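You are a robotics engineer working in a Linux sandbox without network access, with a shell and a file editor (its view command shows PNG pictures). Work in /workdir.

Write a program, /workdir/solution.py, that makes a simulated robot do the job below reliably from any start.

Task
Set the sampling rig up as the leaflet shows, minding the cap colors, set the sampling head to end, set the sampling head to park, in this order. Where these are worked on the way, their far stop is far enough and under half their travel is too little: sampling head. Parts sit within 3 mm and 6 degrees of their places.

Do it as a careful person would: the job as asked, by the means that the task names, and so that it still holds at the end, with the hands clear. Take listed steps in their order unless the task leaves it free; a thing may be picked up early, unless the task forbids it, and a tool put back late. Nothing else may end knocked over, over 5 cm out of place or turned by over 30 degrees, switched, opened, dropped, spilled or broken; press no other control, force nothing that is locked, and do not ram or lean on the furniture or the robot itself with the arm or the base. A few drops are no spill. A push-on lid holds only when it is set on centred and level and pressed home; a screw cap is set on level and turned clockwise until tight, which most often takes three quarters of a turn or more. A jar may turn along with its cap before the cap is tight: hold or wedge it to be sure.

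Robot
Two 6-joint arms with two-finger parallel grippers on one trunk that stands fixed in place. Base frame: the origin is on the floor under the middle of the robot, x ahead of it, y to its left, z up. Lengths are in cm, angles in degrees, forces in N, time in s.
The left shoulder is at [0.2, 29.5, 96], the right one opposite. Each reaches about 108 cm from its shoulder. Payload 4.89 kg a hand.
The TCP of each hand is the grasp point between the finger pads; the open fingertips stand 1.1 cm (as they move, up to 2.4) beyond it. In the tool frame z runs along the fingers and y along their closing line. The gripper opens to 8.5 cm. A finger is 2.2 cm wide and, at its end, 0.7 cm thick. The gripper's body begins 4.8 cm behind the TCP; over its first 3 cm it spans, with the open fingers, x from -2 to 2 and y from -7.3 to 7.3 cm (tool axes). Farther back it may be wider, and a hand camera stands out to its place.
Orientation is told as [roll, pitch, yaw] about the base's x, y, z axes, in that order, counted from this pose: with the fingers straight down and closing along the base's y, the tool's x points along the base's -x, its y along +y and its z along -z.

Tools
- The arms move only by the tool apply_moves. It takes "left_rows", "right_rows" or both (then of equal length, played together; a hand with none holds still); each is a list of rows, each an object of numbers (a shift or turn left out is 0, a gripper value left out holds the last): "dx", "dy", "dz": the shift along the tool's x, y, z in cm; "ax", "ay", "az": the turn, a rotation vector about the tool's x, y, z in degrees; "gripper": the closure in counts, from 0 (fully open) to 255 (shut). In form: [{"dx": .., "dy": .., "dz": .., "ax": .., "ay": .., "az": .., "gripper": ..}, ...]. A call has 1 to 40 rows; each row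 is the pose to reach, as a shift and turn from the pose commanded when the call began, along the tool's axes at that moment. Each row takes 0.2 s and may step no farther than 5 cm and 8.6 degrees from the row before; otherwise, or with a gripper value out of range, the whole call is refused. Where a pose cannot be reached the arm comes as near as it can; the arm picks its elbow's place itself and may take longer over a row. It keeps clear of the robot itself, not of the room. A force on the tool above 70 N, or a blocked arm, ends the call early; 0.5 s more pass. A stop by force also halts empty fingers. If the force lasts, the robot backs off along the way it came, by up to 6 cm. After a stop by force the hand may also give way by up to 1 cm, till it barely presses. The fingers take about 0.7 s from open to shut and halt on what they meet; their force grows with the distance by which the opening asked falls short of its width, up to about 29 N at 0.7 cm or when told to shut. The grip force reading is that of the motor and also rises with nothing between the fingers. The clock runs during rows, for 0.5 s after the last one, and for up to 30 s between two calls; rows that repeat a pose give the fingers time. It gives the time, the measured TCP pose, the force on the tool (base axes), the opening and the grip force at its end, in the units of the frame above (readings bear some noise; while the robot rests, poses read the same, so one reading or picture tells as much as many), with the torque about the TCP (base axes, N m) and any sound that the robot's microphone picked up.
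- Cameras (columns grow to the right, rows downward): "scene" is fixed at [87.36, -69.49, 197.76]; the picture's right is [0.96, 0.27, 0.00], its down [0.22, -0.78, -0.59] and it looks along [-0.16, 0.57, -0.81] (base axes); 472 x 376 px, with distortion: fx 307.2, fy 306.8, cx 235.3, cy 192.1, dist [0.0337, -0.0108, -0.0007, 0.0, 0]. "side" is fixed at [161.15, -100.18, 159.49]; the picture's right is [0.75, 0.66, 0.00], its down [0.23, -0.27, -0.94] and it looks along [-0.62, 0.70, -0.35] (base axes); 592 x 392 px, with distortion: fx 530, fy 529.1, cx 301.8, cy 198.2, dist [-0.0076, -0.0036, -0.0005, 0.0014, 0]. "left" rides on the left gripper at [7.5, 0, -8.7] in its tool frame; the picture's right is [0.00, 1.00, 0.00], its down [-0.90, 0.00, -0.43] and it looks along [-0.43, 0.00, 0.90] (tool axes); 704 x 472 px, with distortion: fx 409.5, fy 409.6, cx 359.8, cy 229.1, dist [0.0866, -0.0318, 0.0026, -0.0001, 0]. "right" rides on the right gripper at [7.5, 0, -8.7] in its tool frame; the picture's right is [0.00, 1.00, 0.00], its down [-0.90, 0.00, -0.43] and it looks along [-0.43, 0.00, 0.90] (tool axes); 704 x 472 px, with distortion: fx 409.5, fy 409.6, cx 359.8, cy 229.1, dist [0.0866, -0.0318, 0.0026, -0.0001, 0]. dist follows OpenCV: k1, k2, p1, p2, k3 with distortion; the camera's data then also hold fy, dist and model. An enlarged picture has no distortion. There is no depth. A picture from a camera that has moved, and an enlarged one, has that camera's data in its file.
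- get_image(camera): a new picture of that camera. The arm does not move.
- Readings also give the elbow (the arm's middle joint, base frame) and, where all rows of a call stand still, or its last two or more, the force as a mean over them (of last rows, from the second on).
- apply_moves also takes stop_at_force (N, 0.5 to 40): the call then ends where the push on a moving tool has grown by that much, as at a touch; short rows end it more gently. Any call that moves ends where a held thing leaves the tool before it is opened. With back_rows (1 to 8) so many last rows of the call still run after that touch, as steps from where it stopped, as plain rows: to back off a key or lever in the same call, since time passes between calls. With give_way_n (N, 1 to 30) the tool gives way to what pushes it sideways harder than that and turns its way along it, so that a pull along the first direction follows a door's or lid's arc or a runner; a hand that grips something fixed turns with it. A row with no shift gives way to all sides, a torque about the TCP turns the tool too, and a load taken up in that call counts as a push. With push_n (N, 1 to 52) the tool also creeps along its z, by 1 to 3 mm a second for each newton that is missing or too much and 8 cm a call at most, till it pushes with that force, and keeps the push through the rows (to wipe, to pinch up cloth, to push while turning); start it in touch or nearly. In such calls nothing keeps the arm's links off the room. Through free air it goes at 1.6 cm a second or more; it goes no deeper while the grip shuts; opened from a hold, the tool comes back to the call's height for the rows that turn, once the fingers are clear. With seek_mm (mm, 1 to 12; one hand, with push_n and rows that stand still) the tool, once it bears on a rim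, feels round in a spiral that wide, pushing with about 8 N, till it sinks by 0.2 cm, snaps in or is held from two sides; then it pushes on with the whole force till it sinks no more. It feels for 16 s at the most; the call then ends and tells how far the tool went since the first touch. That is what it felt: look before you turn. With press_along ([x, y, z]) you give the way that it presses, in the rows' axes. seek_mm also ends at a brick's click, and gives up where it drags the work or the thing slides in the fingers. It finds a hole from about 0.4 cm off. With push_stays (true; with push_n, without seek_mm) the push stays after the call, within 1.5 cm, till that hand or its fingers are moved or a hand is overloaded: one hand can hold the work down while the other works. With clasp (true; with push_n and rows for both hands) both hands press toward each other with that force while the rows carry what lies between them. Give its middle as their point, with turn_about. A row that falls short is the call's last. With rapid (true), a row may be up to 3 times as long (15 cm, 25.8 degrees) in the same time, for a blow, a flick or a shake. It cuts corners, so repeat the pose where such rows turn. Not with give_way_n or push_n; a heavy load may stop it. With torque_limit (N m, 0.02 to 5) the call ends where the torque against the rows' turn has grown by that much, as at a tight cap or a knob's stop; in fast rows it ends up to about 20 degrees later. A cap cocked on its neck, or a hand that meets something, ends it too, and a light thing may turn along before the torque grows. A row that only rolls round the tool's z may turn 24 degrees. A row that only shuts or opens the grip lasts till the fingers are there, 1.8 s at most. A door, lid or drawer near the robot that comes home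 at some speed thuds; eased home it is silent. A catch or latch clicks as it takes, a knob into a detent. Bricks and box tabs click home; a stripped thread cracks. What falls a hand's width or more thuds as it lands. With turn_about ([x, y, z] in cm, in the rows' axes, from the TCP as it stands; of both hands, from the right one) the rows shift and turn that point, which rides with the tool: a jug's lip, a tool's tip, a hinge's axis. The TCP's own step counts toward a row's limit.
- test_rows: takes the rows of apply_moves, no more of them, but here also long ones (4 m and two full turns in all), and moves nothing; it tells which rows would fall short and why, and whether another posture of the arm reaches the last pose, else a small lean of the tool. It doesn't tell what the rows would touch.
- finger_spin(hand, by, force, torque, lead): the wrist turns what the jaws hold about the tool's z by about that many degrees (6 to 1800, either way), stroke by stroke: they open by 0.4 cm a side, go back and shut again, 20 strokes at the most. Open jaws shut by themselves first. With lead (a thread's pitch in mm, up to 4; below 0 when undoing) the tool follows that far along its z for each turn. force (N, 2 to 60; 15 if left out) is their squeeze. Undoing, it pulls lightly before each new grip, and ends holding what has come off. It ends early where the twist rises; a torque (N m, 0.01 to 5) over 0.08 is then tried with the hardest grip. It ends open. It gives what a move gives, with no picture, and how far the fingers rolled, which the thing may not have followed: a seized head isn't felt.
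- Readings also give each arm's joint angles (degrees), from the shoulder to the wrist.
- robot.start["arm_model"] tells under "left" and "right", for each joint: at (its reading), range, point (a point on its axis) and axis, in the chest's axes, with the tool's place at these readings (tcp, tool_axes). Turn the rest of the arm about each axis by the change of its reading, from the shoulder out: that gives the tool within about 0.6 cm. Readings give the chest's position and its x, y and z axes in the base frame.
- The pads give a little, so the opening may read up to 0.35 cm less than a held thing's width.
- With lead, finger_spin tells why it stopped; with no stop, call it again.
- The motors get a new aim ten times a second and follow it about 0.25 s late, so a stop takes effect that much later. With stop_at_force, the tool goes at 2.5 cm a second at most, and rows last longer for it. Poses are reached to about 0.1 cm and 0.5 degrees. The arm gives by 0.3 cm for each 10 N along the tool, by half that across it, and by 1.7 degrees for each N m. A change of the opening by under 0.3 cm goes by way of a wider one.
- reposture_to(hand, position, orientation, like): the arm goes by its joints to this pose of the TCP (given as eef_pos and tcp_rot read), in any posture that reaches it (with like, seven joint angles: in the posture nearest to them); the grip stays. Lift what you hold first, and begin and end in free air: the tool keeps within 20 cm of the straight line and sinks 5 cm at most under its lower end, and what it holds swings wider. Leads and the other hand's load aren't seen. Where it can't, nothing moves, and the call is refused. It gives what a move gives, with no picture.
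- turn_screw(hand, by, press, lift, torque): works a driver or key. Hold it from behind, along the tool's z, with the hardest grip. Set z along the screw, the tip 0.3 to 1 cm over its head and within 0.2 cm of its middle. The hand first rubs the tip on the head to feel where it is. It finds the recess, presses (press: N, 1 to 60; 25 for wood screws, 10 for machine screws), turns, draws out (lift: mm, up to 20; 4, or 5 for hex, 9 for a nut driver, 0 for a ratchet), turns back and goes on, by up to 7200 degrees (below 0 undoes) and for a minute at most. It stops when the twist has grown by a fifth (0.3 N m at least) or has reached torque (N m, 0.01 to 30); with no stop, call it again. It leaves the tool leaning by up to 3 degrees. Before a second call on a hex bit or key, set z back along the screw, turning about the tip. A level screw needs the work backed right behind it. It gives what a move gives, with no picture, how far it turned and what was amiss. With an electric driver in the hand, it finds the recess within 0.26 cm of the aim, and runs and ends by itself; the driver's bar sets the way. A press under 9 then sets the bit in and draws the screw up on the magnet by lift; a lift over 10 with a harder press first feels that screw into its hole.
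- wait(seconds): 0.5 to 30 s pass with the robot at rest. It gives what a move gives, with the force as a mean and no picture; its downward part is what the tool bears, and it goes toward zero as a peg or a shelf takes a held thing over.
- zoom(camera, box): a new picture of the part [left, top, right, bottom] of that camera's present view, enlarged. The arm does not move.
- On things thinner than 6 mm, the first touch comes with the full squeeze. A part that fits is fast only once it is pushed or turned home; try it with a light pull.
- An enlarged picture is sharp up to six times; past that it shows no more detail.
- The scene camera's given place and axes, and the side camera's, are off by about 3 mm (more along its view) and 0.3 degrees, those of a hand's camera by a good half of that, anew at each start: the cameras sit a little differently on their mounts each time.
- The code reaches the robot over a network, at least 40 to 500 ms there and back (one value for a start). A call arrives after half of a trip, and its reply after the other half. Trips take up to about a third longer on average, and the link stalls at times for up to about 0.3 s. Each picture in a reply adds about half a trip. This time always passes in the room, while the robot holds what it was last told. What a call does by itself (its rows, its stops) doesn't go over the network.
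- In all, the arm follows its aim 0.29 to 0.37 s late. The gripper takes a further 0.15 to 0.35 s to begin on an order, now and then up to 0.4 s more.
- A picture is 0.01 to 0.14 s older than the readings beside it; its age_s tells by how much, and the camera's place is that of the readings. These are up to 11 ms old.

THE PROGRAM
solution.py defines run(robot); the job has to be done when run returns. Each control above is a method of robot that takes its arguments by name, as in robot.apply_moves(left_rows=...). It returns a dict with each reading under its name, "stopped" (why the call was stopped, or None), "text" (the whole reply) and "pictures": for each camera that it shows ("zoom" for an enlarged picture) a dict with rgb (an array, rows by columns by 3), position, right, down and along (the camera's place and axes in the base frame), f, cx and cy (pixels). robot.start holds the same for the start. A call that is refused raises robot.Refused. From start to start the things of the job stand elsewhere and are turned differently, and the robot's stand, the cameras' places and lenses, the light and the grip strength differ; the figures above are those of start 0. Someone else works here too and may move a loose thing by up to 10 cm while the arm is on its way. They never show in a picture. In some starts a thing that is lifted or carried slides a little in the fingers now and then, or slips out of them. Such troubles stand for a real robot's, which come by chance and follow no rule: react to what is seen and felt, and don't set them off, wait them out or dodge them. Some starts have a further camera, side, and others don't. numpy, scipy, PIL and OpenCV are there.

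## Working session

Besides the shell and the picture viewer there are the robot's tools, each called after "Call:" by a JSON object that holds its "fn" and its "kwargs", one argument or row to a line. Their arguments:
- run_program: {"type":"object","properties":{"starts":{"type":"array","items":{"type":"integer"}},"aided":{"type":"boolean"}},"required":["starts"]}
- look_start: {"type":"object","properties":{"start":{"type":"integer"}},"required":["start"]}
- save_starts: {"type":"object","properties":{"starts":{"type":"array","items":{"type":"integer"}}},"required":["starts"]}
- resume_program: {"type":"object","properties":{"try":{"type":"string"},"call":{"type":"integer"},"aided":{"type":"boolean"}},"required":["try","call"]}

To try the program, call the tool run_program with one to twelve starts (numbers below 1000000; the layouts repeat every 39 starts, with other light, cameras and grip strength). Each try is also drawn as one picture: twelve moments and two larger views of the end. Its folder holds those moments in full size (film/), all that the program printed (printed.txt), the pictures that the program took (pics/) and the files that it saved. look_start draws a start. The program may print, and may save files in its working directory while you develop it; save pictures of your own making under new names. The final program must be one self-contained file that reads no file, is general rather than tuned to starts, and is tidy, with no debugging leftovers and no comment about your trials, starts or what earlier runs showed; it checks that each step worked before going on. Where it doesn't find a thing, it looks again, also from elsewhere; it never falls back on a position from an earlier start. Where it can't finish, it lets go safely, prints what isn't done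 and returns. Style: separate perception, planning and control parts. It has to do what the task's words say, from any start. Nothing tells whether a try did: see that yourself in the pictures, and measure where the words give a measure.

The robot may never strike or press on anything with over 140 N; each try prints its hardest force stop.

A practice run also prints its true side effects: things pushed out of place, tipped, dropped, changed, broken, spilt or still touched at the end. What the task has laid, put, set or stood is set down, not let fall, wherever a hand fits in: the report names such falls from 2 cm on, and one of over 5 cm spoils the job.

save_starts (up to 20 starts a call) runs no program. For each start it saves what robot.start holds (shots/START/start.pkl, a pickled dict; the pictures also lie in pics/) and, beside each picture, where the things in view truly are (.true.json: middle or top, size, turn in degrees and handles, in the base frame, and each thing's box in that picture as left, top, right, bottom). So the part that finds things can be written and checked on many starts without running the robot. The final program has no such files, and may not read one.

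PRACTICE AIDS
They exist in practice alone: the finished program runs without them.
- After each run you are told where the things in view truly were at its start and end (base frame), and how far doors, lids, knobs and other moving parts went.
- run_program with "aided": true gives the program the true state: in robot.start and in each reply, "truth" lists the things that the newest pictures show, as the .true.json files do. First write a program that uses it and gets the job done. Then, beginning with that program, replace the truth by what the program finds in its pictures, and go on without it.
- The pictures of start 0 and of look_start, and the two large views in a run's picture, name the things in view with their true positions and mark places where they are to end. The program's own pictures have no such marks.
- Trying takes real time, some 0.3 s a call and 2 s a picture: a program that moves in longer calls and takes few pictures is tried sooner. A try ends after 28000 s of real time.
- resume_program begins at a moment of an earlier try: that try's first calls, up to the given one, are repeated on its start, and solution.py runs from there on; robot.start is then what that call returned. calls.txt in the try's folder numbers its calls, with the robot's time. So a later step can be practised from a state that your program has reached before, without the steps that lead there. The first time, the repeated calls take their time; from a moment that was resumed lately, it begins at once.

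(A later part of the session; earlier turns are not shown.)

```bash
cd /workdir; cat src/h_arm.py src/i_scout.py
```

```text
from g_moves import *  # build: drop

# =====================================================================================
# Control: the arms
# =====================================================================================


class Trouble(Exception):
    """A step that did not work out."""


class NoWay(Trouble):
    """A motion that could not be planned; nothing has moved."""


class Arm:
    """Moves one hand along given poses and keeps track of where it is."""

    def __init__(self, robot, side):
        self.robot, self.side = robot, side
        self.kinematics = Kinematics(robot.start, side)
        self.mount_error = np.zeros(6)
        self.lens = View(robot.start["pictures"][side], side)
        self.note(robot.start)
        self.aim = self.T

    def note(self, reply):
        side = self.side
        tilt = Rotation.from_euler("xyz", reply[f"{side}_tcp_rot"], degrees=True).as_matrix()
        self.T = pose(reply[f"{side}_eef_pos"], tilt @ TOOL_DOWN)
        self.gap = reply[f"{side}_finger_gap"]
        self.grip_force = reply[f"{side}_grasp_force"]
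        self.force = np.array(reply.get(f"{side}_mean force", reply[f"{side}_wrist_force"]), float)
        self.joints = np.array(reply[f"{side}_joint angles"], float)[self.kinematics.joints]
        self.stopped = reply["stopped"]

    def command(self, poses, gap=None, **options):
        """One call of apply_moves through the poses. Tells whether it ran to its end."""
        local = inverse(self.aim) @ np.asarray(poses)
        rows = [dict(zip(("dx", "dy", "dz", "ax", "ay", "az"), map(float, [*T[:3, 3], *turn_of(T[:3, :3])])))
                for T in local]
        if gap is not None:
            rows[0]["gripper"] = int(np.clip(round(255 * (1 - gap / FULL_GAP)), 0, 255))
        self.note(self.robot.apply_moves(**{f"{self.side}_rows": rows}, **options))
        error = inverse(poses[-1]) @ self.T
        step = np.concatenate([error[:3, 3], turn_of(error[:3, :3])])
        astray = np.linalg.norm(step[:3]) > 0.6 or np.linalg.norm(step[3:]) > 2.0
        self.aim = self.T if self.stopped or astray else nudged(poses[-1], 0.3 * step)
        return not (self.stopped or astray)

    def follow(self, path, pace=1.0, gap=None):
        """Runs along a path, easing in and out, and lets the arm settle."""
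        path = np.concatenate([self.aim[None], path[1:]])
        turns = Rotation.from_matrix(path[:, :3, :3])
        effort = np.maximum(np.linalg.norm(np.diff(path[:, :3, 3], axis=0), axis=1) / 4.0,
                            np.degrees((turns[1:] * turns[:-1].inv()).magnitude()) / 7.5)
        run = np.concatenate([[0], np.cumsum(effort + 1e-9)]) / pace
        ramp = np.array([0.25, 0.6])
        strides = np.concatenate([ramp, np.ones(max(int(np.ceil(run[-1] - 2 * ramp.sum())), 0)), ramp[::-1]])
        at = np.minimum(np.cumsum(strides) / strides.sum() * run[-1], run[-1])
        poses = pose(np.column_stack([np.interp(at, run, path[:, k, 3]) for k in range(3)]),
                     Slerp(run, turns)(at).as_matrix())
        poses = np.concatenate([poses, poses[-1:]])
        while len(poses):
            swung = np.linalg.norm(turn_of(self.aim[:3, :3].T @ poses[:, :3, :3]), axis=1) > 160
            count = min(40, int(np.argmax(swung)) if swung.any() else len(poses))
            if not self.command(poses[:count], gap):
                raise Trouble(f"the {self.side} arm was held up on its way ({self.stopped or 'it fell short'})")
            poses, gap = poses[count:], None

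    def feel(self, T, force, speed):
        """Goes straight toward a pose (speed in cm/s) till something is touched. Tells whether something was."""
        poses = np.concatenate([line(self.aim, T, 0.2 * speed, 1.0)[1:], [T]])
        return not all(self.command(poses[k:k + 40], stop_at_force=force) for k in range(0, len(poses), 40))

    def trim(self, T):
        """Goes to a pose nearby, as exactly as the readings tell."""
        self.follow(line(self.aim, T), 0.3)
        self.aim = self.T
        self.command([T] * 2)

    def set_gap(self, gap):
        self.command([self.aim] * 2, gap)

    def picture(self, target=None, width=None):
        """A picture from this hand; with a target, enlarged so that it spans that width (cm) there."""
        if target is None:
            picture = self.robot.get_image(camera=self.side)["pictures"][self.side]
        else:
            self.lens.T = self.T @ CAMERA_MOUNT
            half = self.lens.size / 2 * np.clip(width * self.lens.scale_at(target) / self.lens.size[0], 1 / 6, 0.95)
            middle = np.clip(self.lens.project(target), half, self.lens.size - half)
            edges = [int(round(v)) for v in (*(middle - half), *(middle + half))]
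            picture = self.robot.zoom(camera=self.side, box=edges)["pictures"]["zoom"]
        view = View(picture, self.side, self.gap)
        view.T = nudged(view.reported, self.mount_error)
        return view


class Workcell:
    """Both arms, of which one works while the other waits aside. load: the part in hand and its pose in tool axes."""

    def __init__(self, robot):
        self.arms = {side: Arm(robot, side) for side in OTHER}
        self.usable = list(self.arms)
        self.world = self.arm = self.load = None

    @property
    def planner(self):
        return Planner({side: self.arms[side].kinematics for side in self.usable}, self.world)

    def space(self, arm, gap=None):
        if self.world is None:
            return Space(arm.kinematics, ROBOT_SOLIDS)
        if self.load is None or arm is not self.arm:
            return Space(arm.kinematics, self.world.solids(), gap or arm.gap)
        part, held = self.load
        return Space(arm.kinematics, self.world.solids(part), arm.gap, carry_balls(held, load_balls(part.kind)))

    def go(self, T, gap=None):
        """Takes the working hand to a pose, setting its opening on the way."""
        space = self.space(self.arm, gap and max(gap, self.arm.gap))
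        for margin in (1.8, 0.8):
            path = space.route(self.arm.aim, T, BENCH_HEIGHT + PLATE_HEIGHT, margin)
            if path is not None:
                return self.arm.follow(path, 1.0 if self.load is None else 0.7, gap)
        raise NoWay(f"the {self.arm.side} arm found no free way")

    def park(self):
        if self.arm is not None:
            outward = 55 if self.arm.side == "left" else -55
            self.go(pose(self.arm.kinematics.base * [1, 1, 0] + 38 * heading(outward) + 134 * UP, turn(outward * UP) @ TOOL_DOWN))
            self.arm = None

    def use(self, side):
        if self.arm is not self.arms[side]:
            self.park()
            self.arm = self.arms[side]
        return self.arm

    def make_ready(self):
        """Draws each hand out from under its shoulder and parks it."""
        for side in self.arms:
            arm = self.use(side)
            out = (arm.T[:3, 3] - arm.kinematics.base) * [1, 1, 0]
            if np.linalg.norm(out) < 33:
                arm.follow(line(arm.aim, shifted(arm.aim, 33 * unit(out) - out)))
        self.park()

    def go_to_any(self, options):
        """Goes to the first of these (side, tool pose) that there is a way to. Tells whether there was one."""
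        for side, T in options:
            self.use(side)
            try:
                self.go(T)
                return True
            except NoWay:
                continue
        return False
from h_arm import *  # build: drop

# =====================================================================================
# Control: taking the pictures that keep the world up to date
# =====================================================================================

SEARCH_ORDER = ["block", "syringe", "rinse vial", "rinse vial", "orange cup", "cream cup"] + [f"{c} vial" for c in CAP_COLOURS]
SEARCH_AREA = box("area", (-15, 24), (-24, 60), (0, 14))
SURVEYS = ([(1, -13, 36, 5), (1, -13, 36, 32), (1, 2, 36, 28), (1, 2, 36, 5), (-7, 24, 36, 5), (-7, 24, 36, 30)],
           [(x, y, 27, tilt) for x, y in ((-6, -15), (8, -15), (8, 4), (-6, 4), (-6, 22), (-6, 40)) for tilt in (12, 38)],
           [(x, y, 32, tilt) for x, y in ((4, 50), (4, 34), (4, 18), (16, 4), (16, -14), (0, -6)) for tilt in (20, 45)])


class Scout:
    """Finds the rig and the parts, and looks again wherever something has changed."""

    def __init__(self, cell):
        self.cell = cell
        self.lost_at = []

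    @property
    def world(self):
        return self.cell.world

    def face(self, points, distance, tilt, earlier=(), sides=None, without=()):
        """Brings a hand's camera to face the points. Tells whether that could be done."""
        cell, options = self.cell, []
        for side in sides or cell.usable:
            arm = cell.arms[side]
            found = viewpoints(cell.space(arm), arm.aim, np.atleast_2d(points), self.world.occluders(*without), distance, tilt, earlier)
            options += [(cost + 1.5 * (arm is not cell.arm), side, T) for cost, T in found]
        return cell.go_to_any(option[1:] for option in sorted(options, key=lambda option: option[0]))

    def find_rig(self):
        """Finds the stage and the board from above, from further places if need be."""
        views = []
        for looks in ({"left": (5, 45), "right": (5, -30)}, {"right": (-12, 20, -50), "left": (-15, 25, 60)}):
            for side, azimuths in looks.items():
                eye = np.array([38.0 + len(views) // 4 * 6, 18.0 if side == "left" else -22.0, 142.0])
                for azimuth in azimuths:
                    target = 72 * heading(azimuth) + BENCH_HEIGHT * UP
                    sight = target - eye
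                    T = tool_poses_facing(target, [np.linalg.norm(sight)], [angle_between(sight, -UP)], [azimuth_of(sight)])[0]
                    if self.cell.go_to_any([(side, T)]):
                        views.append(self.cell.arm.picture())
            stage = find_stage(views)
            board = None if stage is None else find_board(views, stage)
            if board is not None:
                self.cell.world = World(stage, board)
                return views
        raise Trouble("the stage and the parts board were not found")

    def calibrate(self, overview):
        """Fits the stage and the mounts of both hand cameras to close views of the stage."""
        cell, world, views = self.cell, self.world, []
        world.parts = [Part(UNSURVEYED, world.board)]
        for side in sorted(cell.arms, key=lambda side: cell.arms[side] is not cell.arm):
            own = []
            for y, distance, tilt in ((-6, 38, 10), (-8, 25, 8), (-3, 27, 45), (-9, 27, 45), (2, 24, 25)):
                if self.face(apply(world.stage, lattice([-6, 2], [y - 6, y + 6], [0.5])[:, :3]), distance, tilt, own, [side], world.parts):
                    own.append(cell.arm.picture())
            views += own
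            if len(own) < 3:
                cell.usable.remove(side)
        fit = fit_stage(views + overview, world.stage, (0.6, 0.3, 0.15, 0.1), {side: np.zeros(6) for side in cell.arms})
        if fit.features < 15 or not cell.usable:
            raise Trouble("the stage could not be made out closely")
        for side, error in fit.mounts.items():
            cell.arms[side].mount_error = error
        world.stage = fit.T
        world.board = fit_board(views + overview, shifted(world.board, (fit.T[2, 3] - PLATE_HEIGHT - world.board[2, 3]) * UP), (0.4, 0.2))

    def read_leaflet(self, panel):
        """The colours in a panel of the leaflet, from the PARK side on."""
        cell, leaflet = self.cell, self.world.leaflet
        target, options = apply(leaflet, panel.middle), []
        tools = tool_poses_facing(target, [30, 36, 44, 52], [60, 50, 40], azimuth_of(leaflet[:3, 0]) + np.arange(-45, 46, 15))
        for side in cell.usable:
            space = cell.space(cell.arms[side])
            for T in tools[(space.arm_room(tools) > 0.5) & (space.hand_room(tools, 4.0) > 3)]:
                sight = (T @ CAMERA_MOUNT)[:3, 3] - target
                options.append((np.linalg.norm(sight) + 0.5 * angle_between(sight, leaflet[:3, 2]), side, T))
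        options = [option[1:] for option in sorted(options, key=lambda option: option[0])]
        for first in range(0, min(len(options), 24), 6):
            if cell.go_to_any(options[first:first + 6]):
                colours = read_panel(cell.arm.picture(target, 22), leaflet, panel)
                if colours:
                    return colours
        raise Trouble("the leaflet could not be read")

    def find_head(self):
        """Measures where the head is on its rail."""
        world, views = self.world, []
        for distance, tilt in ((24, 15), (24, 40), (40, 10), (40, 35), (50, 20)):
            if self.face(apply(world.head, KNOB.corners()[40::8] + 0.1 * UP), distance, tilt, views):
                views.append(self.cell.arm.picture())
            travel = fit_head(views, world.stage) if len(views) > 1 else None
            if travel is not None:
                self.note_travel(0.0 if abs(travel) < 0.15 else travel)
                return
        raise Trouble("the head's knob was not found")

    def note_travel(self, travel):
        shift = (self.world.travel - travel) * self.world.stage[:3, 1]
        for part in self.world.riders() if travel != self.world.travel else ():
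            part.T, part.views = shifted(part.T, shift), []
        self.world.travel = travel

    def picture(self, focus):
        """A labelled picture from where the working hand is. Parts that it shows to be gone are given up as lost."""
        view = label(self.cell.arm.picture(), focus)
        for part in list(self.world.parts):
            if part.kind is UNSURVEYED or self.cell.load and part is self.cell.load[0]:
                continue
            match, area = compare(part.kind, part.T, view, self.world.occluders(part))
            if area > 0.7 * part.kind.width**2 and view.scale_at(part.middle) > 9:
                if match < 0.2:
                    self.lose(part)
                else:
                    part.views = sorted([view, *part.views], key=lambda v: -v.scale_at(part.middle))[:5]
        return view

    def lose(self, part):
        if part in self.world.parts:
            self.world.parts.remove(part)
            self.lost_at.append(part.middle)

    def missing(self):
        names = list(SEARCH_ORDER)
        for part in self.world.parts:
            if part.kind is not UNSURVEYED:
                names.remove(part.kind.name)
        return names

    def search(self, views, region):
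        """Looks through some views for the missing parts."""
        world = self.world
        ballot, before = Ballot(views, region, world.surroundings()), len(world.parts)
        for name in self.missing():
            known = [part for part in world.parts if part.kind is not UNSURVEYED]
            part = find_part(KINDS[name], ballot, world.occluders(*set(world.parts) - set(known)), world.board[2, 3], known)
            if part:
                world.parts.append(part)
        found, world.parts = world.parts[before:], [part for part in world.parts if part.kind is not UNSURVEYED]
        for part in found:
            self.refit(part, part.views)

    def find_missing(self, needed):
        """Looks where parts were lost, and then all over the bench till it has every part of the needed kinds."""
        world = self.world
        while self.lost_at and self.missing():
            place, views = self.lost_at.pop(), []
            for tilt in (5, 32, 32):
                if self.face(place + circle(4, 0.5, count=6), 32, tilt, views):
                    views.append(self.picture(place))
            height = max(place[2] + 8 - world.board[2, 3], 14)
            self.search(views, box("area", (-20, 20), (-20, 20), (0, height)).carried(pose([*place[:2], world.board[2, 3]])))
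        self.lost_at, views = [], []
        for survey in SURVEYS:
            if not set(needed) & set(self.missing()):
                return
            for x, y, distance, tilt in survey:
                place = apply(world.board, [x, y, 2.0])
                unseen = [part for part in world.parts if part.kind is UNSURVEYED]
                if self.face(place + circle(7, 0, count=8), distance, tilt, views[-6:], without=unseen):
                    views.append(self.picture(place))
            self.search(views[-len(survey):], SEARCH_AREA.carried(world.board))

    def refit(self, part, views, level=None):
        """Fits a part to views anew, upright if it seems to stand on the level under it. Returns its worst match."""
        kind, occluders = part.kind, self.world.occluders(part)
        part.T = fit_part(kind, part.T, views, occluders, (0.4, 0.2))
        if level is None:
            level = self.world.board[2, 3] + 0.8 if kind.name == "syringe" else self.world.level_under(part.middle)
        if angle_between(part.T[:3, 2], UP) < 6 and abs(part.middle[2] - level - kind.height / 2) < 0.17:
            part.T = fit_part(kind, part.T, views, occluders, (0.25, 0.2), standing_on(level))
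        return min(agreement(kind, part.T, [view], occluders)[0] or 1.0 for view in views)

    def study(self, part):
        """Measures a part and its neighbours from close by. Tells whether it was there."""
        views = []
        body = part.kind.sections[0].carried(part.T)
        points = np.vstack([body.corners()[::4 if body.round else 1], [part.middle] * 4])
        for tilt in (12, 42):
            if self.face(points, 26 if part.kind.name == "block" else 21, tilt, views, without=[part]):
                views.append(self.picture(part.middle))
            if part not in self.world.parts:
                return False
        for other in self.world.parts:
            if other is not part and not other.seat and other.views and np.linalg.norm(other.middle - part.middle) < 12:
                self.refit(other, other.views)
        part.views = views if len(views) > 1 else part.views
        if self.refit(part, part.views) < 0.55:
            self.lose(part)
        return part in self.world.parts

    def confirm(self, part):
        """One more look from where the hand is. Tells whether all is still as it was measured."""
        before, count = part.middle, len(self.world.parts)
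        view = self.picture(part.middle)
        if len(self.world.parts) < count:
            return False
        if self.refit(part, [view] + [v for v in part.views if v is not view][:2]) < 0.55:
            self.lose(part)
        return part in self.world.parts and np.linalg.norm(part.middle - before) < 0.3

    def look_in_hand(self):
        """Measures how the part in hand is held."""
        (part, held), tool = self.cell.load, self.cell.arm.T
        expected = tool @ held
        view = self.picture(apply(expected, part.kind.middle))
        self.cell.load = part, inverse(tool) @ fit_held(part.kind, expected, tool, view)

    def inspect(self, parts):
        """Looks at seated parts from two sides; any that does not sit properly counts as loose again."""
        points = np.array([apply(part.T, part.kind.height * UP) for part in parts])
        views = []
        for tilt in (15, 42):
            if self.face(points, 22 + 0.5 * np.ptp(points, axis=0).max(), tilt, views, without=parts):
                views.append(self.picture(points.mean(axis=0)))
        for part in parts:
            if part in self.world.parts and len(views) > 1:
                seat = self.world.seat(part.seat)
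                part.views = views
                match = self.refit(part, views, seat.T[2, 3])
                if match < 0.4:
                    self.lose(part)
                elif not sits_in(part, seat):
                    part.seat = None
```

```bash
cd /workdir; cat src/j_handler.py src/k_job.py dev/spy.py dev/build.py dev/p1.py
```

```text
from i_scout import *  # build: drop

# =====================================================================================
# Control: picking, seating and sliding
# =====================================================================================


class Handler:
    """Carries out planned moves, checking each stage by sight and touch."""

    def __init__(self, cell, scout):
        self.cell, self.scout = cell, scout

    @property
    def world(self):
        return self.cell.world

    def holds(self, width):
        return width - 0.7 < self.cell.arm.gap < width + 0.35

    def let_go(self, width, opening):
        """Opens the fingers and draws them back."""
        arm = self.cell.arm
        arm.set_gap(max(opening, arm.gap + 0.6))
        self.cell.load = None
        arm.follow(line(arm.aim, backed_off(arm.aim)), 0.4)

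    def close_in(self, T, width, opening):
        """Comes to a tool pose by touch and shuts the fingers on something of this width."""
        arm = self.cell.arm
        arm.trim(backed_off(T, 4.5))
        if arm.feel(T, 6.0, 2.0) and np.linalg.norm(arm.T[:3, 3] - T[:3, 3]) > 0.2:
            problem = "the hand met something on its way in"
        else:
            arm.set_gap(0.0)
            if self.holds(width):
                return
            problem = f"the fingers shut to {arm.gap:.1f} cm instead of {width:.1f} cm"
        self.world.misses.append(T)
        self.let_go(width, opening)
        raise Trouble(problem)

    def pick_up(self, move):
        cell, part = self.cell, move.part
        arm, grasp = cell.use(move.side), inverse(part.T) @ move.pick
        cell.go(backed_off(move.pick), move.opening)
        if not self.scout.confirm(part):
            raise Trouble("something has been moved")
        self.close_in(part.T @ grasp, part.kind.width, move.opening)
        held = inverse(arm.T) @ part.T
        cell.load = part, centred(part.kind, held)
        part.seat, part.views = None, []
        arm.follow(line(arm.aim, shifted(arm.aim, lift_for(part) * UP)), 0.25)

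    def hover(self, seat, place):
        """Brings the part in hand over its seat, allowing for how it is held. Returns the tool pose that seats it."""
        cell = self.cell
        for _ in range(4):
            part, held = cell.load
            place = cell.planner.placing(cell.arm.side, part, held, seat, place)
            if place is None:
                raise Trouble(f"the {part.kind.name} cannot be seated as it is held")
            cell.go(shifted(place, (seat.depth + OVER_RIM) * UP))
            self.scout.look_in_hand()
            ends = np.outer([0, part.kind.height], UP)
            if np.linalg.norm(apply(cell.load[1], ends) - apply(held, ends), axis=1).max() < 0.3:
                return seating(seat.T, place, cell.load[1], part.kind)
        raise Trouble(f"the {part.kind.name} does not keep still in the hand")

    def lower(self, seat, place):
        """Lowers the part in hand till it bears. Tells whether it is then all the way in."""
        arm = self.cell.arm
        arm.trim(shifted(place, (seat.depth + 0.5) * UP))
        arm.feel(shifted(place, -0.5 * UP), 3.0, 0.6 if seat.depth < 4 else 1.0)
        return arm.T[2, 3] - place[2, 3] < 0.3

    def put_down(self, seat, place):
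        cell, arm, part = self.cell, self.cell.arm, self.cell.load[0]
        for _ in range(4):
            place = self.hover(seat, place)
            if self.lower(seat, place):
                break
            arm.follow(line(arm.aim, shifted(place, (seat.depth + OVER_RIM) * UP)), 0.25)
        else:
            raise Trouble(f"the {part.kind.name} does not go in")
        part.T, part.seat = place @ cell.load[1], seat.name
        self.let_go(part.kind.width, part.kind.width + PLAY + 0.1)
        self.scout.picture(part.middle)

    def recover(self):
        """After trouble: notes a part that has left the hand as lost, and sets down one that has not."""
        cell = self.cell
        if cell.load is None:
            return
        part, held = cell.load
        part.T = cell.arm.T @ held
        cell.arm.set_gap(0.0)
        if not self.holds(part.kind.width):
            cell.load = None
            part.T[2, 3] = self.world.level_under(part.middle)
            self.scout.lose(part)
            cell.arm.set_gap(part.kind.width + 1.5)
            return
        for stop in cell.planner.passing_places(part, part.middle, 8):
            place = cell.planner.placing(cell.arm.side, part, held, stop, cell.arm.T)
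            if place is not None:
                return self.put_down(stop, place)

    def carry_out(self, move):
        self.pick_up(move)
        self.put_down(move.seat, move.place)

    def slide_to(self, goal):
        """Slides the head by its knob till its stop at this end of the rail is felt."""
        cell, world = self.cell, self.world
        way = np.sign(goal - HEAD_TRAVEL / 2)
        for _ in range(6):
            plan = cell.planner.slide(goal + 0.6 * way)
            if plan is None:
                raise Trouble("the knob cannot be reached")
            side, grip, opening, reach = plan
            arm, start, along = cell.use(side), world.travel, -world.stage[:3, 1]
            cell.go(backed_off(grip), opening)
            self.close_in(grip, KNOB_KIND.width, opening)
            grip = arm.aim
            try:
                if way * (reach - start) > 2.5:
                    arm.follow(line(arm.aim, shifted(grip, (reach - start - 2 * way) * along)), 0.25)
                stopped = arm.feel(shifted(grip, (reach - start) * along), 5.0, 0.6)
            finally:
                self.scout.note_travel(float(np.clip(start + dot(arm.T[:3, 3] - grip[:3, 3], along), 0, HEAD_TRAVEL)))
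                self.let_go(KNOB_KIND.width, opening)
            self.scout.find_head()
            if abs(world.travel - goal) < 0.4:
                return
        raise Trouble("the head does not reach its stop")
from j_handler import *  # build: drop

# =====================================================================================
# The job
# =====================================================================================

TRIES_FOR_A_SEAT = 8


class Job:
    """Sets the rig up step by step as the leaflet shows, and then runs the head to END and back to PARK."""

    def __init__(self, robot):
        self.cell = Workcell(robot)
        self.scout = Scout(self.cell)
        self.handler = Handler(self.cell, self.scout)
        self.steps, self.tries = [], {}
        self.undone = ["set the sampling rig up", "set the head to END", "set the head to PARK"]

    @property
    def world(self):
        return self.cell.world

    def prepare(self):
        """Finds everything and turns the leaflet into steps, each of which names the kind of part for some seats."""
        self.cell.make_ready()
        self.scout.calibrate(self.scout.find_rig())
        self.scout.find_head()
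        vials, cups = self.scout.read_leaflet(VIAL_PANEL), self.scout.read_leaflet(CUP_PANEL)
        self.steps = [{"block": "block"},
                      {f"well {k}": f"{colour} vial" for k, colour in enumerate(vials, 1)},
                      {f"{ring} ring": f"{colour} cup" for ring, colour in zip(CUP_SEATS, cups)},
                      {"pocket 1": "rinse vial", "pocket 2": "rinse vial"},
                      {"hole": "syringe"}]
        self.scout.find_missing(SEARCH_ORDER)

    def empty_seats(self, step):
        return {seat: kind for seat, kind in step.items() if not self.world.seated(seat)}

    def advance(self, seats):
        """One move toward filling one of these seats: lying parts first, while there is most room at their seats."""
        self.scout.find_missing(seats.values())
        options = [(self.tries.get(seat, 0) // 3, round(part.T[2, 2], 1), seat, part) for seat, kind in seats.items()
                   for part in self.world.parts if part.kind.name == kind and not part.seat]
        if not options:
            raise Trouble(f"not found: {', '.join(seats.values())}")
        *_, name, part = min(options, key=lambda option: option[:3])
        self.tries[name] = self.tries.get(name, 0) + 1
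        if not self.scout.study(part) or self.scout.lost_at:
            return
        planner, seat = self.cell.planner, self.world.seat(name)
        move = planner.first_move(part, seat)
        if move is None or move.cost > 18:
            clearing = planner.clearing_move(part, seat)
            move = min(filter(None, (move, clearing)), key=lambda m: m.cost, default=None)
        if move is None:
            raise Trouble(f"no way to take the {part.kind.name}")
        if move.part is part or self.scout.study(move.part):
            self.handler.carry_out(move)

    def fill(self, step):
        """Fills the seats of one step, and sees that the parts sit properly."""
        for _ in range(TRIES_FOR_A_SEAT * len(step)):
            seats = self.empty_seats(step)
            if not seats:
                self.scout.inspect([self.world.seated(seat) for seat in step])
                if not self.empty_seats(step):
                    return
                continue
            try:
                self.advance(seats)
            except Trouble as trouble:
                print(f"Trying again: {trouble}.")
                self.handler.recover()
        raise Trouble(f"could not fill: {', '.join(self.empty_seats(step))}")

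    def run(self):
        self.prepare()
        for step in self.steps:
            self.fill(step)
        self.undone.pop(0)
        for goal in (HEAD_TRAVEL, 0.0):
            self.handler.slide_to(goal)
            self.undone.pop(0)


def run(robot):
    job = Job(robot)
    try:
        job.run()
    except (Trouble, robot.Refused) as trouble:
        print(f"Stopped: {trouble}. Not done: {'; '.join(job.undone)}.")
    job.cell.park()
from k_job import *  # build: drop
import pickle, time, traceback
_run = run
np.set_printoptions(precision=2, suppress=True, linewidth=200)


def run(robot):
    log, notes, state = [], [], dict(job=None, t=0, n=0)

    def say(*a):
        notes.append(f"[{state['n']} {state['t']:.0f}s] " + " ".join(str(x) for x in a))

    class Spy:
        Refused, start = robot.Refused, robot.start

        def __getattr__(self, name):
            def call(**kw):
                r = getattr(robot, name)(**kw)
                state["n"] += 1
                state["t"] = r.get("t", state["t"])
                state["truth"] = r.get("truth", [])
                job = state["job"]
                cell = job.cell
                if name in ("zoom", "get_image"):
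                    pic = dict(list(r["pictures"].values())[0])
                    rgb = pic.pop("rgb")
                    pic["png"] = cv2.imencode(".png", rgb, [cv2.IMWRITE_PNG_COMPRESSION, 1])[1]
                    w, arm = cell.world, cell.arms[kw["camera"]]
                    import sys
                    f, names = sys._getframe(), []
                    while f:
                        names.append(f.f_code.co_name)
                        f = f.f_back
                    tag = next((n for n in names[2:] if n not in ("picture",)), "")
                    log.append(dict(n=state["n"], tag=tag, side=arm.side, pic=pic, truth=r.get("truth", []), gap=arm.gap, tool=arm.T, mount=arm.mount_error,
                                    world=w and (w.stage, w.board, w.travel, [(p.kind.name, p.T, p.seat) for p in w.parts]),
                                    load=cell.load and (cell.load[0].kind.name, cell.load[1])))
                else:
                    side = "left" if "left_rows" in kw else "right" if "right_rows" in kw else cell.arm.side
                    log.append(dict(n=state["n"], tag=name, side=side, opts={k: v for k, v in kw.items() if "rows" not in k}, rows=len(kw.get(side + "_rows", [])),
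                                    reply={k: v for k, v in r.items() if k not in ("pictures",) and not k.startswith(OTHER[side])}))
                    if r["stopped"] and not kw.get("stop_at_force"):
                        say("STOPPED", r["stopped"])
                return r
            return call

    def true_of(part, T=None):
        words = {"rinse vial": "rinse", "cream cup": "cream", "orange cup": "orange", "block": "five-well", "syringe": "syringe"}
        word = words.get(part.kind.name, part.kind.name.split()[0] + "-capped scr")
        T = part.T if T is None else T
        middle = apply(T, part.kind.middle)
        c = [t for t in state.get("truth", []) if word in t["name"]]
        if not c:
            return ""
        t = min(c, key=lambda t: np.linalg.norm(middle - t["centre"]))
        return f"err {middle - t['centre']} tilt {angle_between(T[:3, 2], UP):.1f}/{t['tilt']}"

    def wrap_(cls, name, after):
        f = getattr(cls, name)

        def g(self, *a, **k):
            try:
                r = f(self, *a, **k)
            except Trouble as e:
                if not isinstance(e, NoWay) or name != "go":
                    say(name, "raised", e)
                raise
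            text = after(self, r, *a)
            if text is not None:
                say(name, text)
            return r
        setattr(cls, name, g)

    def tl(T):
        return round(angle_between(T[:3, 2], -UP))
    init = Job.__init__

    def init2(self, r):
        init(self, r)
        state["job"] = self
    Job.__init__ = init2
    wrap_(Scout, "calibrate", lambda s, r, *a: f"{s.world.stage[:3, 3]} {azimuth_of(s.world.stage[:3, 0]):.2f} {s.cell.usable}")
    wrap_(Scout, "find_head", lambda s, r: f"{s.world.travel:.2f}")
    wrap_(Scout, "search", lambda s, r, v, *a: f"{len(v)} views, missing {s.missing()}")
    wrap_(Scout, "lose", lambda s, r, p: f"{p.kind.name} {p.middle} {true_of(p)}")
    wrap_(Scout, "study", lambda s, r, p: None if r else f"{p.kind.name} {r} {true_of(p)}")
    wrap_(Scout, "confirm", lambda s, r, p: f"{p.kind.name} {r} {true_of(p)}")
    wrap_(Scout, "look_in_hand", lambda s, r: f"gap {s.cell.arm.gap} {true_of(s.cell.load[0], s.cell.arm.T @ s.cell.load[1])}")
    wrap_(Scout, "inspect", lambda s, r, ps: "; ".join(f"{p.kind.name} {p.seat} {true_of(p)}" for p in ps))
    wrap_(Planner, "first_move", lambda s, m, p, *a: f"{p.kind.name} " + (f"{m.side} tilts {tl(m.pick)}/{tl(m.place)} to {m.seat.name} cost {m.cost:.1f} open {m.opening:.1f}" if m else "none"))
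    wrap_(Planner, "clearing_move", lambda s, m, p, *a: f"{m and m.part.kind.name}")
    wrap_(Planner, "slide", lambda s, m, *a: f"{m and (m[0], tl(m[1]), m[2:])}")
    wrap_(Handler, "close_in", lambda s, r, T, *a: f"gap {s.cell.arm.gap} off {s.cell.arm.T[:3, 3] - T[:3, 3]} F {s.cell.arm.force}")
    wrap_(Handler, "lower", lambda s, r, seat, T: f"{r} off {s.cell.arm.T[:3, 3] - T[:3, 3]} F {s.cell.arm.force} {s.cell.arm.stopped}")
    for name in ("put_down", "hover", "pick_up", "slide_to", "recover"):
        wrap_(Handler, name, lambda *a: None)
    try:
        _run(Spy())
    except Exception:
        traceback.print_exc()
        notes.append(traceback.format_exc())
    pickle.dump(log, open("log.pkl", "wb"))
    open("notes.txt", "w").write("\n".join(notes) + "\n")
    print(state["n"], "calls", round(time.process_time()), "s cpu")
import sys,glob,os
def build(files,out='/workdir/solution.py'):
    parts=[]
    for f in files:
        lines=[l for l in open(f).read().split('\n') if '# build: drop' not in l]
        parts.append('\n'.join(lines).strip('\n'))
    open(out,'w').write('\n\n\n'.join(parts)+'\n')
if __name__=='__main__':
    extra=sys.argv[1:]
    build(sorted(glob.glob('/workdir/src/[a-z]_*.py'))+extra)
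import sys,os,time; sys.path[:0]=['/workdir/src','/workdir/dev']
os.environ['OPENBLAS_NUM_THREADS']='1'
from data import *
from g_moves import *
np.set_printoptions(precision=1,suppress=True,linewidth=170)
RUNS={int(f.split('start')[1].split('.')[0])%39:f[:-6] for f in glob.glob('/workdir/data/*.parts')}
def world_of(i):
    cal=pickle.load(open(RUNS[i]+'.cal','rb')); P=pickle.load(open(RUNS[i]+'.parts','rb'))
    d=cal['stage'][:3,3]-cal['true_stage'][:3,3]
    w=World(cal['stage'],shifted(cal['true_board'],d),0.,[Part(KINDS[k],T) for k,T in P])
    s=start(i); return w,{side:Kinematics(s,side) for side in('left','right')}
STEPS=[[('block','block')],[(f'{c} vial',f'well {k+1}') for k,c in enumerate(('blue','red','white','green','yellow'))],[('cream cup','wash ring'),('orange cup','waste ring')],[('rinse vial','pocket 1'),('rinse vial','pocket 2')],[('syringe','hole')]]
def tilt(T): return round(angle_between(T[:3,2],-UP))
if __name__=='__main__':
  for i in [int(a) for a in sys.argv[1:]] or range(39):
    w,K=world_of(i); pl=Planner(K,w); t0=time.time(); out=[]
    for step in STEPS:
        todo=list(step)
        for _ in range(14):
            if not todo: break
            opts=[(p,n) for k,n in todo for p in w.parts if p.kind.name==k and not p.seat]
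            p,n=min(opts,key=lambda o:round(o[0].T[2,2],1))
            m=pl.first_move(p,w.seat(n))
            if m is None or m.cost>18:
                c=pl.clearing_move(p,w.seat(n))
                if c and (m is None or c.cost<m.cost): m=c
            if m is None: out.append(f'**FAIL {p.kind.name}**'); todo=[t for t in todo if t[1]!=n]; p.T=w.seat(n).T; p.seat=n; continue
            held=inverse(m.pick)@m.part.T; sp=Space(K[m.side],w.solids(m.part),m.part.kind.width,carry_balls(held,load_balls(m.part.kind)))
            r=sp.route(shifted(m.pick,lift_for(m.part)*UP),shifted(m.place,(m.seat.depth+OVER_RIM)*UP),92.)
            out.append(f"{m.part.kind.name[:3]}{'' if m.seat.name else '~'}{m.side[0].upper()}{tilt(m.pick)}/{tilt(m.place)}:{m.cost:.0f}"+('' if r is not None else '**NOROUTE**'))
            m.part.T=m.seat.T; m.part.seat=m.seat.name
            if m.seat.name: todo=[t for t in todo if t[1]!=n]
    s=pl.slide(HEAD_TRAVEL+.5)
    print(i,' '.join(out),'| slide',s and (s[0][0],tilt(s[1]),round(s[3],1)),round(time.time()-t0),'s',flush=True)
```

```bash
cd /workdir; cp solution.py dev/old_solution.py; python3 dev/build.py dev/spy.py; python3 -c "import solution"; ls; wc solution.py
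```

```text
data
dev
pics
runs
shots
solution.py
src
start0
v
  2867  13599 184902 solution.py
```

Call:
{"fn": "run_program", "kwargs": {
  "starts": [0],
  "aided": true
}}

```text
start 0: the program ran to its end; ended at 1905 s after 691 calls; force stops 0; side effects: none; picture: runs/012_start0/film.png
truly, at the start (base frame, cm): sampling rig stage middle [74.5, 7.5, 99.4], turned -90.0 degrees; five-well block middle [65.7, -26.7, 92.6], turned -90.0 degrees; green-capped screening vial middle [83.6, -49.3, 93.0], turned -48.0 degrees; white-capped screening vial middle [63.8, -45.6, 93.0], turned -13.0 degrees; yellow-capped screening vial middle [75.3, -37.9, 93.6], turned -7.0 degrees; red-capped screening vial middle [74.3, -19.0, 93.6], turned 90.0 degrees; blue-capped screening vial middle [69.1, -39.5, 93.6], turned -23.0 degrees; black-capped rinse vial middle [68.8, -44.4, 93.8], turned 79.0 degrees; black-capped rinse vial middle [76.5, -45.4, 93.8], turned 158.0 degrees; cream wash cup middle [85.4, -32.7, 92.8], turned -136.0 degrees; orange waste cup middle [83.6, -23.7, 93.1], turned 39.0 degrees; sampling syringe middle [79.1, -38.3, 97.8], turned -90.0 degrees; sampling head middle [75.2, 23.7, 106.9], slid to 0.0 (shut 0.0, open 32.4)
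truly, at the end (base frame, cm): sampling rig stage middle [74.5, 7.5, 99.4], turned -90.0 degrees; five-well block middle [81.8, -27.2, 93.6], turned 138.0 degrees; green-capped screening vial middle [83.6, -49.3, 93.0], turned -48.0 degrees; white-capped screening vial middle [63.8, -45.6, 93.0], turned -13.0 degrees; yellow-capped screening vial middle [74.2, -36.3, 93.6], turned -7.0 degrees; red-capped screening vial middle [73.2, -17.4, 93.6], turned 90.0 degrees; blue-capped screening vial middle [68.0, -37.9, 93.6], turned -24.0 degrees; black-capped rinse vial middle [68.8, -44.4, 93.8], turned 79.0 degrees; black-capped rinse vial middle [76.5, -45.4, 93.8], turned 158.0 degrees; cream wash cup middle [83.6, -34.0, 92.8], turned -156.0 degrees; orange waste cup middle [87.7, -5.7, 92.3], turned -174.0 degrees; sampling syringe middle [78.0, -36.8, 97.8], turned -90.0 degrees; sampling head middle [75.2, 23.7, 106.9], slid to 0.0 (shut 0.0, open 32.4)
truly, parts that move: sampling head slides from 0 (shut) to 324 (open) mm: 0 at the start, 0 to 0 on the way, 0 at the end; stir knob turns from 0 (shut) to 270 (open) degrees: 0 at the start, 0 to 0 on the way, 0 at the end; hotplate power switch turns from -12 (shut) to 12 (open) degrees: 12 at the start, 12 to 12 on the way, 12 at the end
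Trying again: the block does not go in.
Trying again: the right arm was held up on its way (stopped in row 10 (right hand): the held thing left the tool; the commanded pose is now the measured one).
Trying again: not found: block.
Trying again: not found: block.
Trying again: not found: block.
Stopped: could not fill: block. Not done: set the sampling rig up; set the head to END; set the head to PARK.
691 calls 515 s cpu
```

```bash
cd /workdir; ls runs/012_start0; cut -c1-220 runs/012_start0/notes.txt | head -70
```

```text
calls.txt
film
film.png
log.pkl
notes.txt
pics
printed.txt
solution.py
[32 87s] calibrate [74.52  7.45 92.16] -0.05 ['left', 'right']
[36 99s] find_head 0.00
[53 138s] search 6 views, missing ['syringe']
[67 185s] lose cream cup [ 85.29 -32.74  92.86] err [-0.11 -0.04  0.06] tilt 0.0/0
[77 210s] search 12 views, missing ['syringe']
[86 238s] lose block [ 65.67 -26.66  92.66] err [-0.03  0.04  0.06] tilt 0.0/0
[102 274s] search 12 views, missing []
[106 290s] first_move block right tilts 0/0 to block cost 0.7 open 5.5
[108 295s] confirm block True err [-0.16  0.09  0.06] tilt 0.0/0
[112 306s] close_in gap 4.01 off [-0.01  0.04  0.18] F [ 0.03 -0.1   1.68]
[115 313s] look_in_hand gap 4.01 err [0.   0.12 0.07] tilt 0.1/0
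[118 319s] lower False off [0.03 0.01 0.75] F [-0.1  0.2 -3.3] stopped in row 8 (right hand): the force on the tool changed by as much as was asked; the commanded pose now lies on the row's line, as far along as the tool
[121 323s] look_in_hand gap 4.01 err [-0.03  0.1  -0.01] tilt 0.4/1
[124 330s] lower False off [0.   0.1  0.58] F [ 0.8 -0.6 -4. ] stopped in row 10 (right hand): the force on the tool changed by as much as was asked; the commanded pose now lies on the row's line, as far along as the too
[127 334s] look_in_hand gap 4.01 err [-0.06  0.13  0.08] tilt 0.4/1
[130 341s] lower False off [0.01 0.11 0.58] F [ 0.5  1.2 -4.5] stopped in row 9 (right hand): the force on the tool changed by as much as was asked; the commanded pose now lies on the row's line, as far along as the tool
[133 345s] look_in_hand gap 4.01 err [0.05 0.11 0.03] tilt 0.1/0
[136 351s] lower False off [0.02 0.06 0.68] F [-0.2  1.9 -2.8] stopped in row 8 (right hand): the force on the tool changed by as much as was asked; the commanded pose now lies on the row's line, as far along as the tool
[137 353s] put_down raised the block does not go in
[142 363s] lose block [70.49 -4.33 96.44] err [ 4.29  7.67 -8.76] tilt 5.2/25
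[142 363s] study block False err [ 4.29  7.67 -8.76] tilt 5.2/25
[144 370s] lose red vial [ 74.22 -18.88  93.71] err [-0.08  0.12  0.11] tilt 0.0/0
[148 378s] search 3 views, missing []
[152 396s] lose block [64.17  6.19 99.28] err [-4.33  7.49 -9.72] tilt 13.7/25
[152 396s] study block False err [-4.33  7.49 -9.72] tilt 13.7/25
[158 411s] search 3 views, missing ['block']
[160 427s] lose rinse vial [ 68.81 -44.37  93.86] err [0.01 0.03 0.06] tilt 0.0/0
[160 427s] lose rinse vial [ 76.45 -45.38  93.86] err [-0.05  0.02  0.06] tilt 0.0/0
[160 427s] lose yellow vial [ 75.26 -37.9   93.71] err [-0.04  0.    0.11] tilt 0.0/0
[160 427s] lose blue vial [ 69.1  -39.51  93.71] err [ 0.   -0.01  0.11] tilt 0.0/0
[162 432s] lose white vial [ 63.83 -45.54  93.11] err [0.03 0.06 0.11] tilt 0.0/0
[162 432s] lose cream cup [ 85.23 -32.63  92.86] err [-0.17  0.07  0.06] tilt 0.0/0
[162 432s] lose syringe [ 79.07 -38.21  97.91] err [-0.03  0.09  0.11] tilt 0.0/0
[164 437s] lose orange cup [ 83.56 -23.73  93.23] err [-0.04 -0.03  0.13] tilt 17.6/18
[164 437s] lose red vial [ 74.77 -20.23  94.24] err [ 0.47 -1.23  0.64] tilt 45.3/0
[170 453s] search 6 views, missing ['block', 'syringe', 'rinse vial', 'rinse vial', 'orange cup', 'cream cup', 'red vial', 'yellow vial', 'blue vial', 'white vial']
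[172 476s] lose green vial [ 83.62 -49.3   93.11] err [0.02 0.   0.11] tilt 0.0/0
[194 537s] search 12 views, missing ['syringe', 'rinse vial', 'orange cup', 'green vial', 'white vial']
[198 571s] lose block [ 57.91  13.41 107.03] err [-1.39  8.11 -9.37] tilt 61.5/38
[198 571s] study block False err [-1.39  8.11 -9.37] tilt 61.5/38
[204 586s] search 3 views, missing ['block', 'syringe', 'rinse vial', 'orange cup', 'green vial', 'white vial']
[206 602s] lose cream cup [ 85.25 -32.63  92.86] err [-0.15  0.07  0.06] tilt 0.0/0
[210 610s] search 3 views, missing ['syringe', 'orange cup', 'cream cup', 'green vial']
[212 624s] lose block [ 85.43 -35.05 102.74] err [ 9.83 -0.15 -6.06] tilt 9.7/29
[216 635s] search 3 views, missing ['block', 'syringe', 'orange cup', 'cream cup']
[218 654s] lose rinse vial [ 76.41 -45.28  93.86] err [-0.09  0.12  0.06] tilt 0.0/0
[218 654s] lose green vial [ 83.52 -49.16  93.11] err [-0.08  0.14  0.11] tilt 0.0/0
[222 664s] search 3 views, missing ['block', 'syringe', 'rinse vial', 'orange cup', 'cream cup', 'green vial']
[228 688s] search 3 views, missing ['block', 'syringe', 'rinse vial', 'orange cup', 'green vial']
[230 703s] lose yellow vial [ 74.14 -36.21  93.71] err [-0.06  0.09  0.11] tilt 0.0/0
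[234 711s] lose blue vial [ 67.9  -37.81  93.71] err [-0.1   0.09  0.11] tilt 0.0/0
[234 711s] search 3 views, missing ['syringe', 'rinse vial', 'orange cup', 'yellow vial', 'green vial', 'blue vial']
[236 724s] lose rinse vial [ 68.72 -44.31  93.86] err [-0.08  0.09  0.06] tilt 0.0/0
[236 724s] lose white vial [ 63.73 -45.45  93.11] err [-0.07  0.15  0.11] tilt 0.0/0
[240 734s] search 3 views, missing ['syringe', 'rinse vial', 'rinse vial', 'yellow vial', 'green vial', 'blue vial', 'white vial']
[242 740s] lose cream cup [ 85.4  -32.67  92.86] err [-0.    0.03  0.06] tilt 0.0/0
[246 750s] lose block [ 80.84 -58.8  103.96] err [  7.24 -12.4   -4.54] tilt 29.0/29
[246 750s] search 3 views, missing ['syringe', 'rinse vial', 'cream cup', 'blue vial', 'white vial']
[248 765s] lose green vial [ 83.56 -49.34  93.11] err [-0.04 -0.04  0.11] tilt 0.0/0
[250 769s] lose block [ 67.16 -59.29 102.83] err [-10.94  -9.89 -16.67] tilt 18.6/29
[252 774s] search 3 views, missing ['block', 'syringe', 'cream cup', 'green vial', 'blue vial']
[254 788s] lose rinse vial [ 68.7  -44.42  93.86] err [-0.1  -0.02  0.06] tilt 0.0/0
[254 788s] lose white vial [ 63.62 -45.63  92.85] err [-0.18 -0.03 -0.15] tilt 0.6/0
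[258 796s] search 3 views, missing ['block', 'syringe', 'rinse vial', 'cream cup', 'blue vial', 'white vial']
[264 819s] search 3 views, missing ['syringe', 'rinse vial', 'cream cup', 'white vial']
[266 835s] lose yellow vial [ 74.17 -36.38  93.71] err [-0.03 -0.08  0.11] tilt 0.0/0
[266 835s] lose blue vial [ 68.   -37.91  93.71] err [ 0.   -0.01  0.11] tilt 0.0/0
[270 844s] lose rinse vial [ 76.47 -45.47  93.86] err [-0.03 -0.07  0.06] tilt 0.0/0
[270 844s] lose green vial [ 83.54 -49.36  93.11] err [-0.06 -0.06  0.11] tilt 0.0/0
[270 844s] search 3 views, missing ['syringe', 'rinse vial', 'rinse vial', 'green vial', 'blue vial', 'white vial']
```

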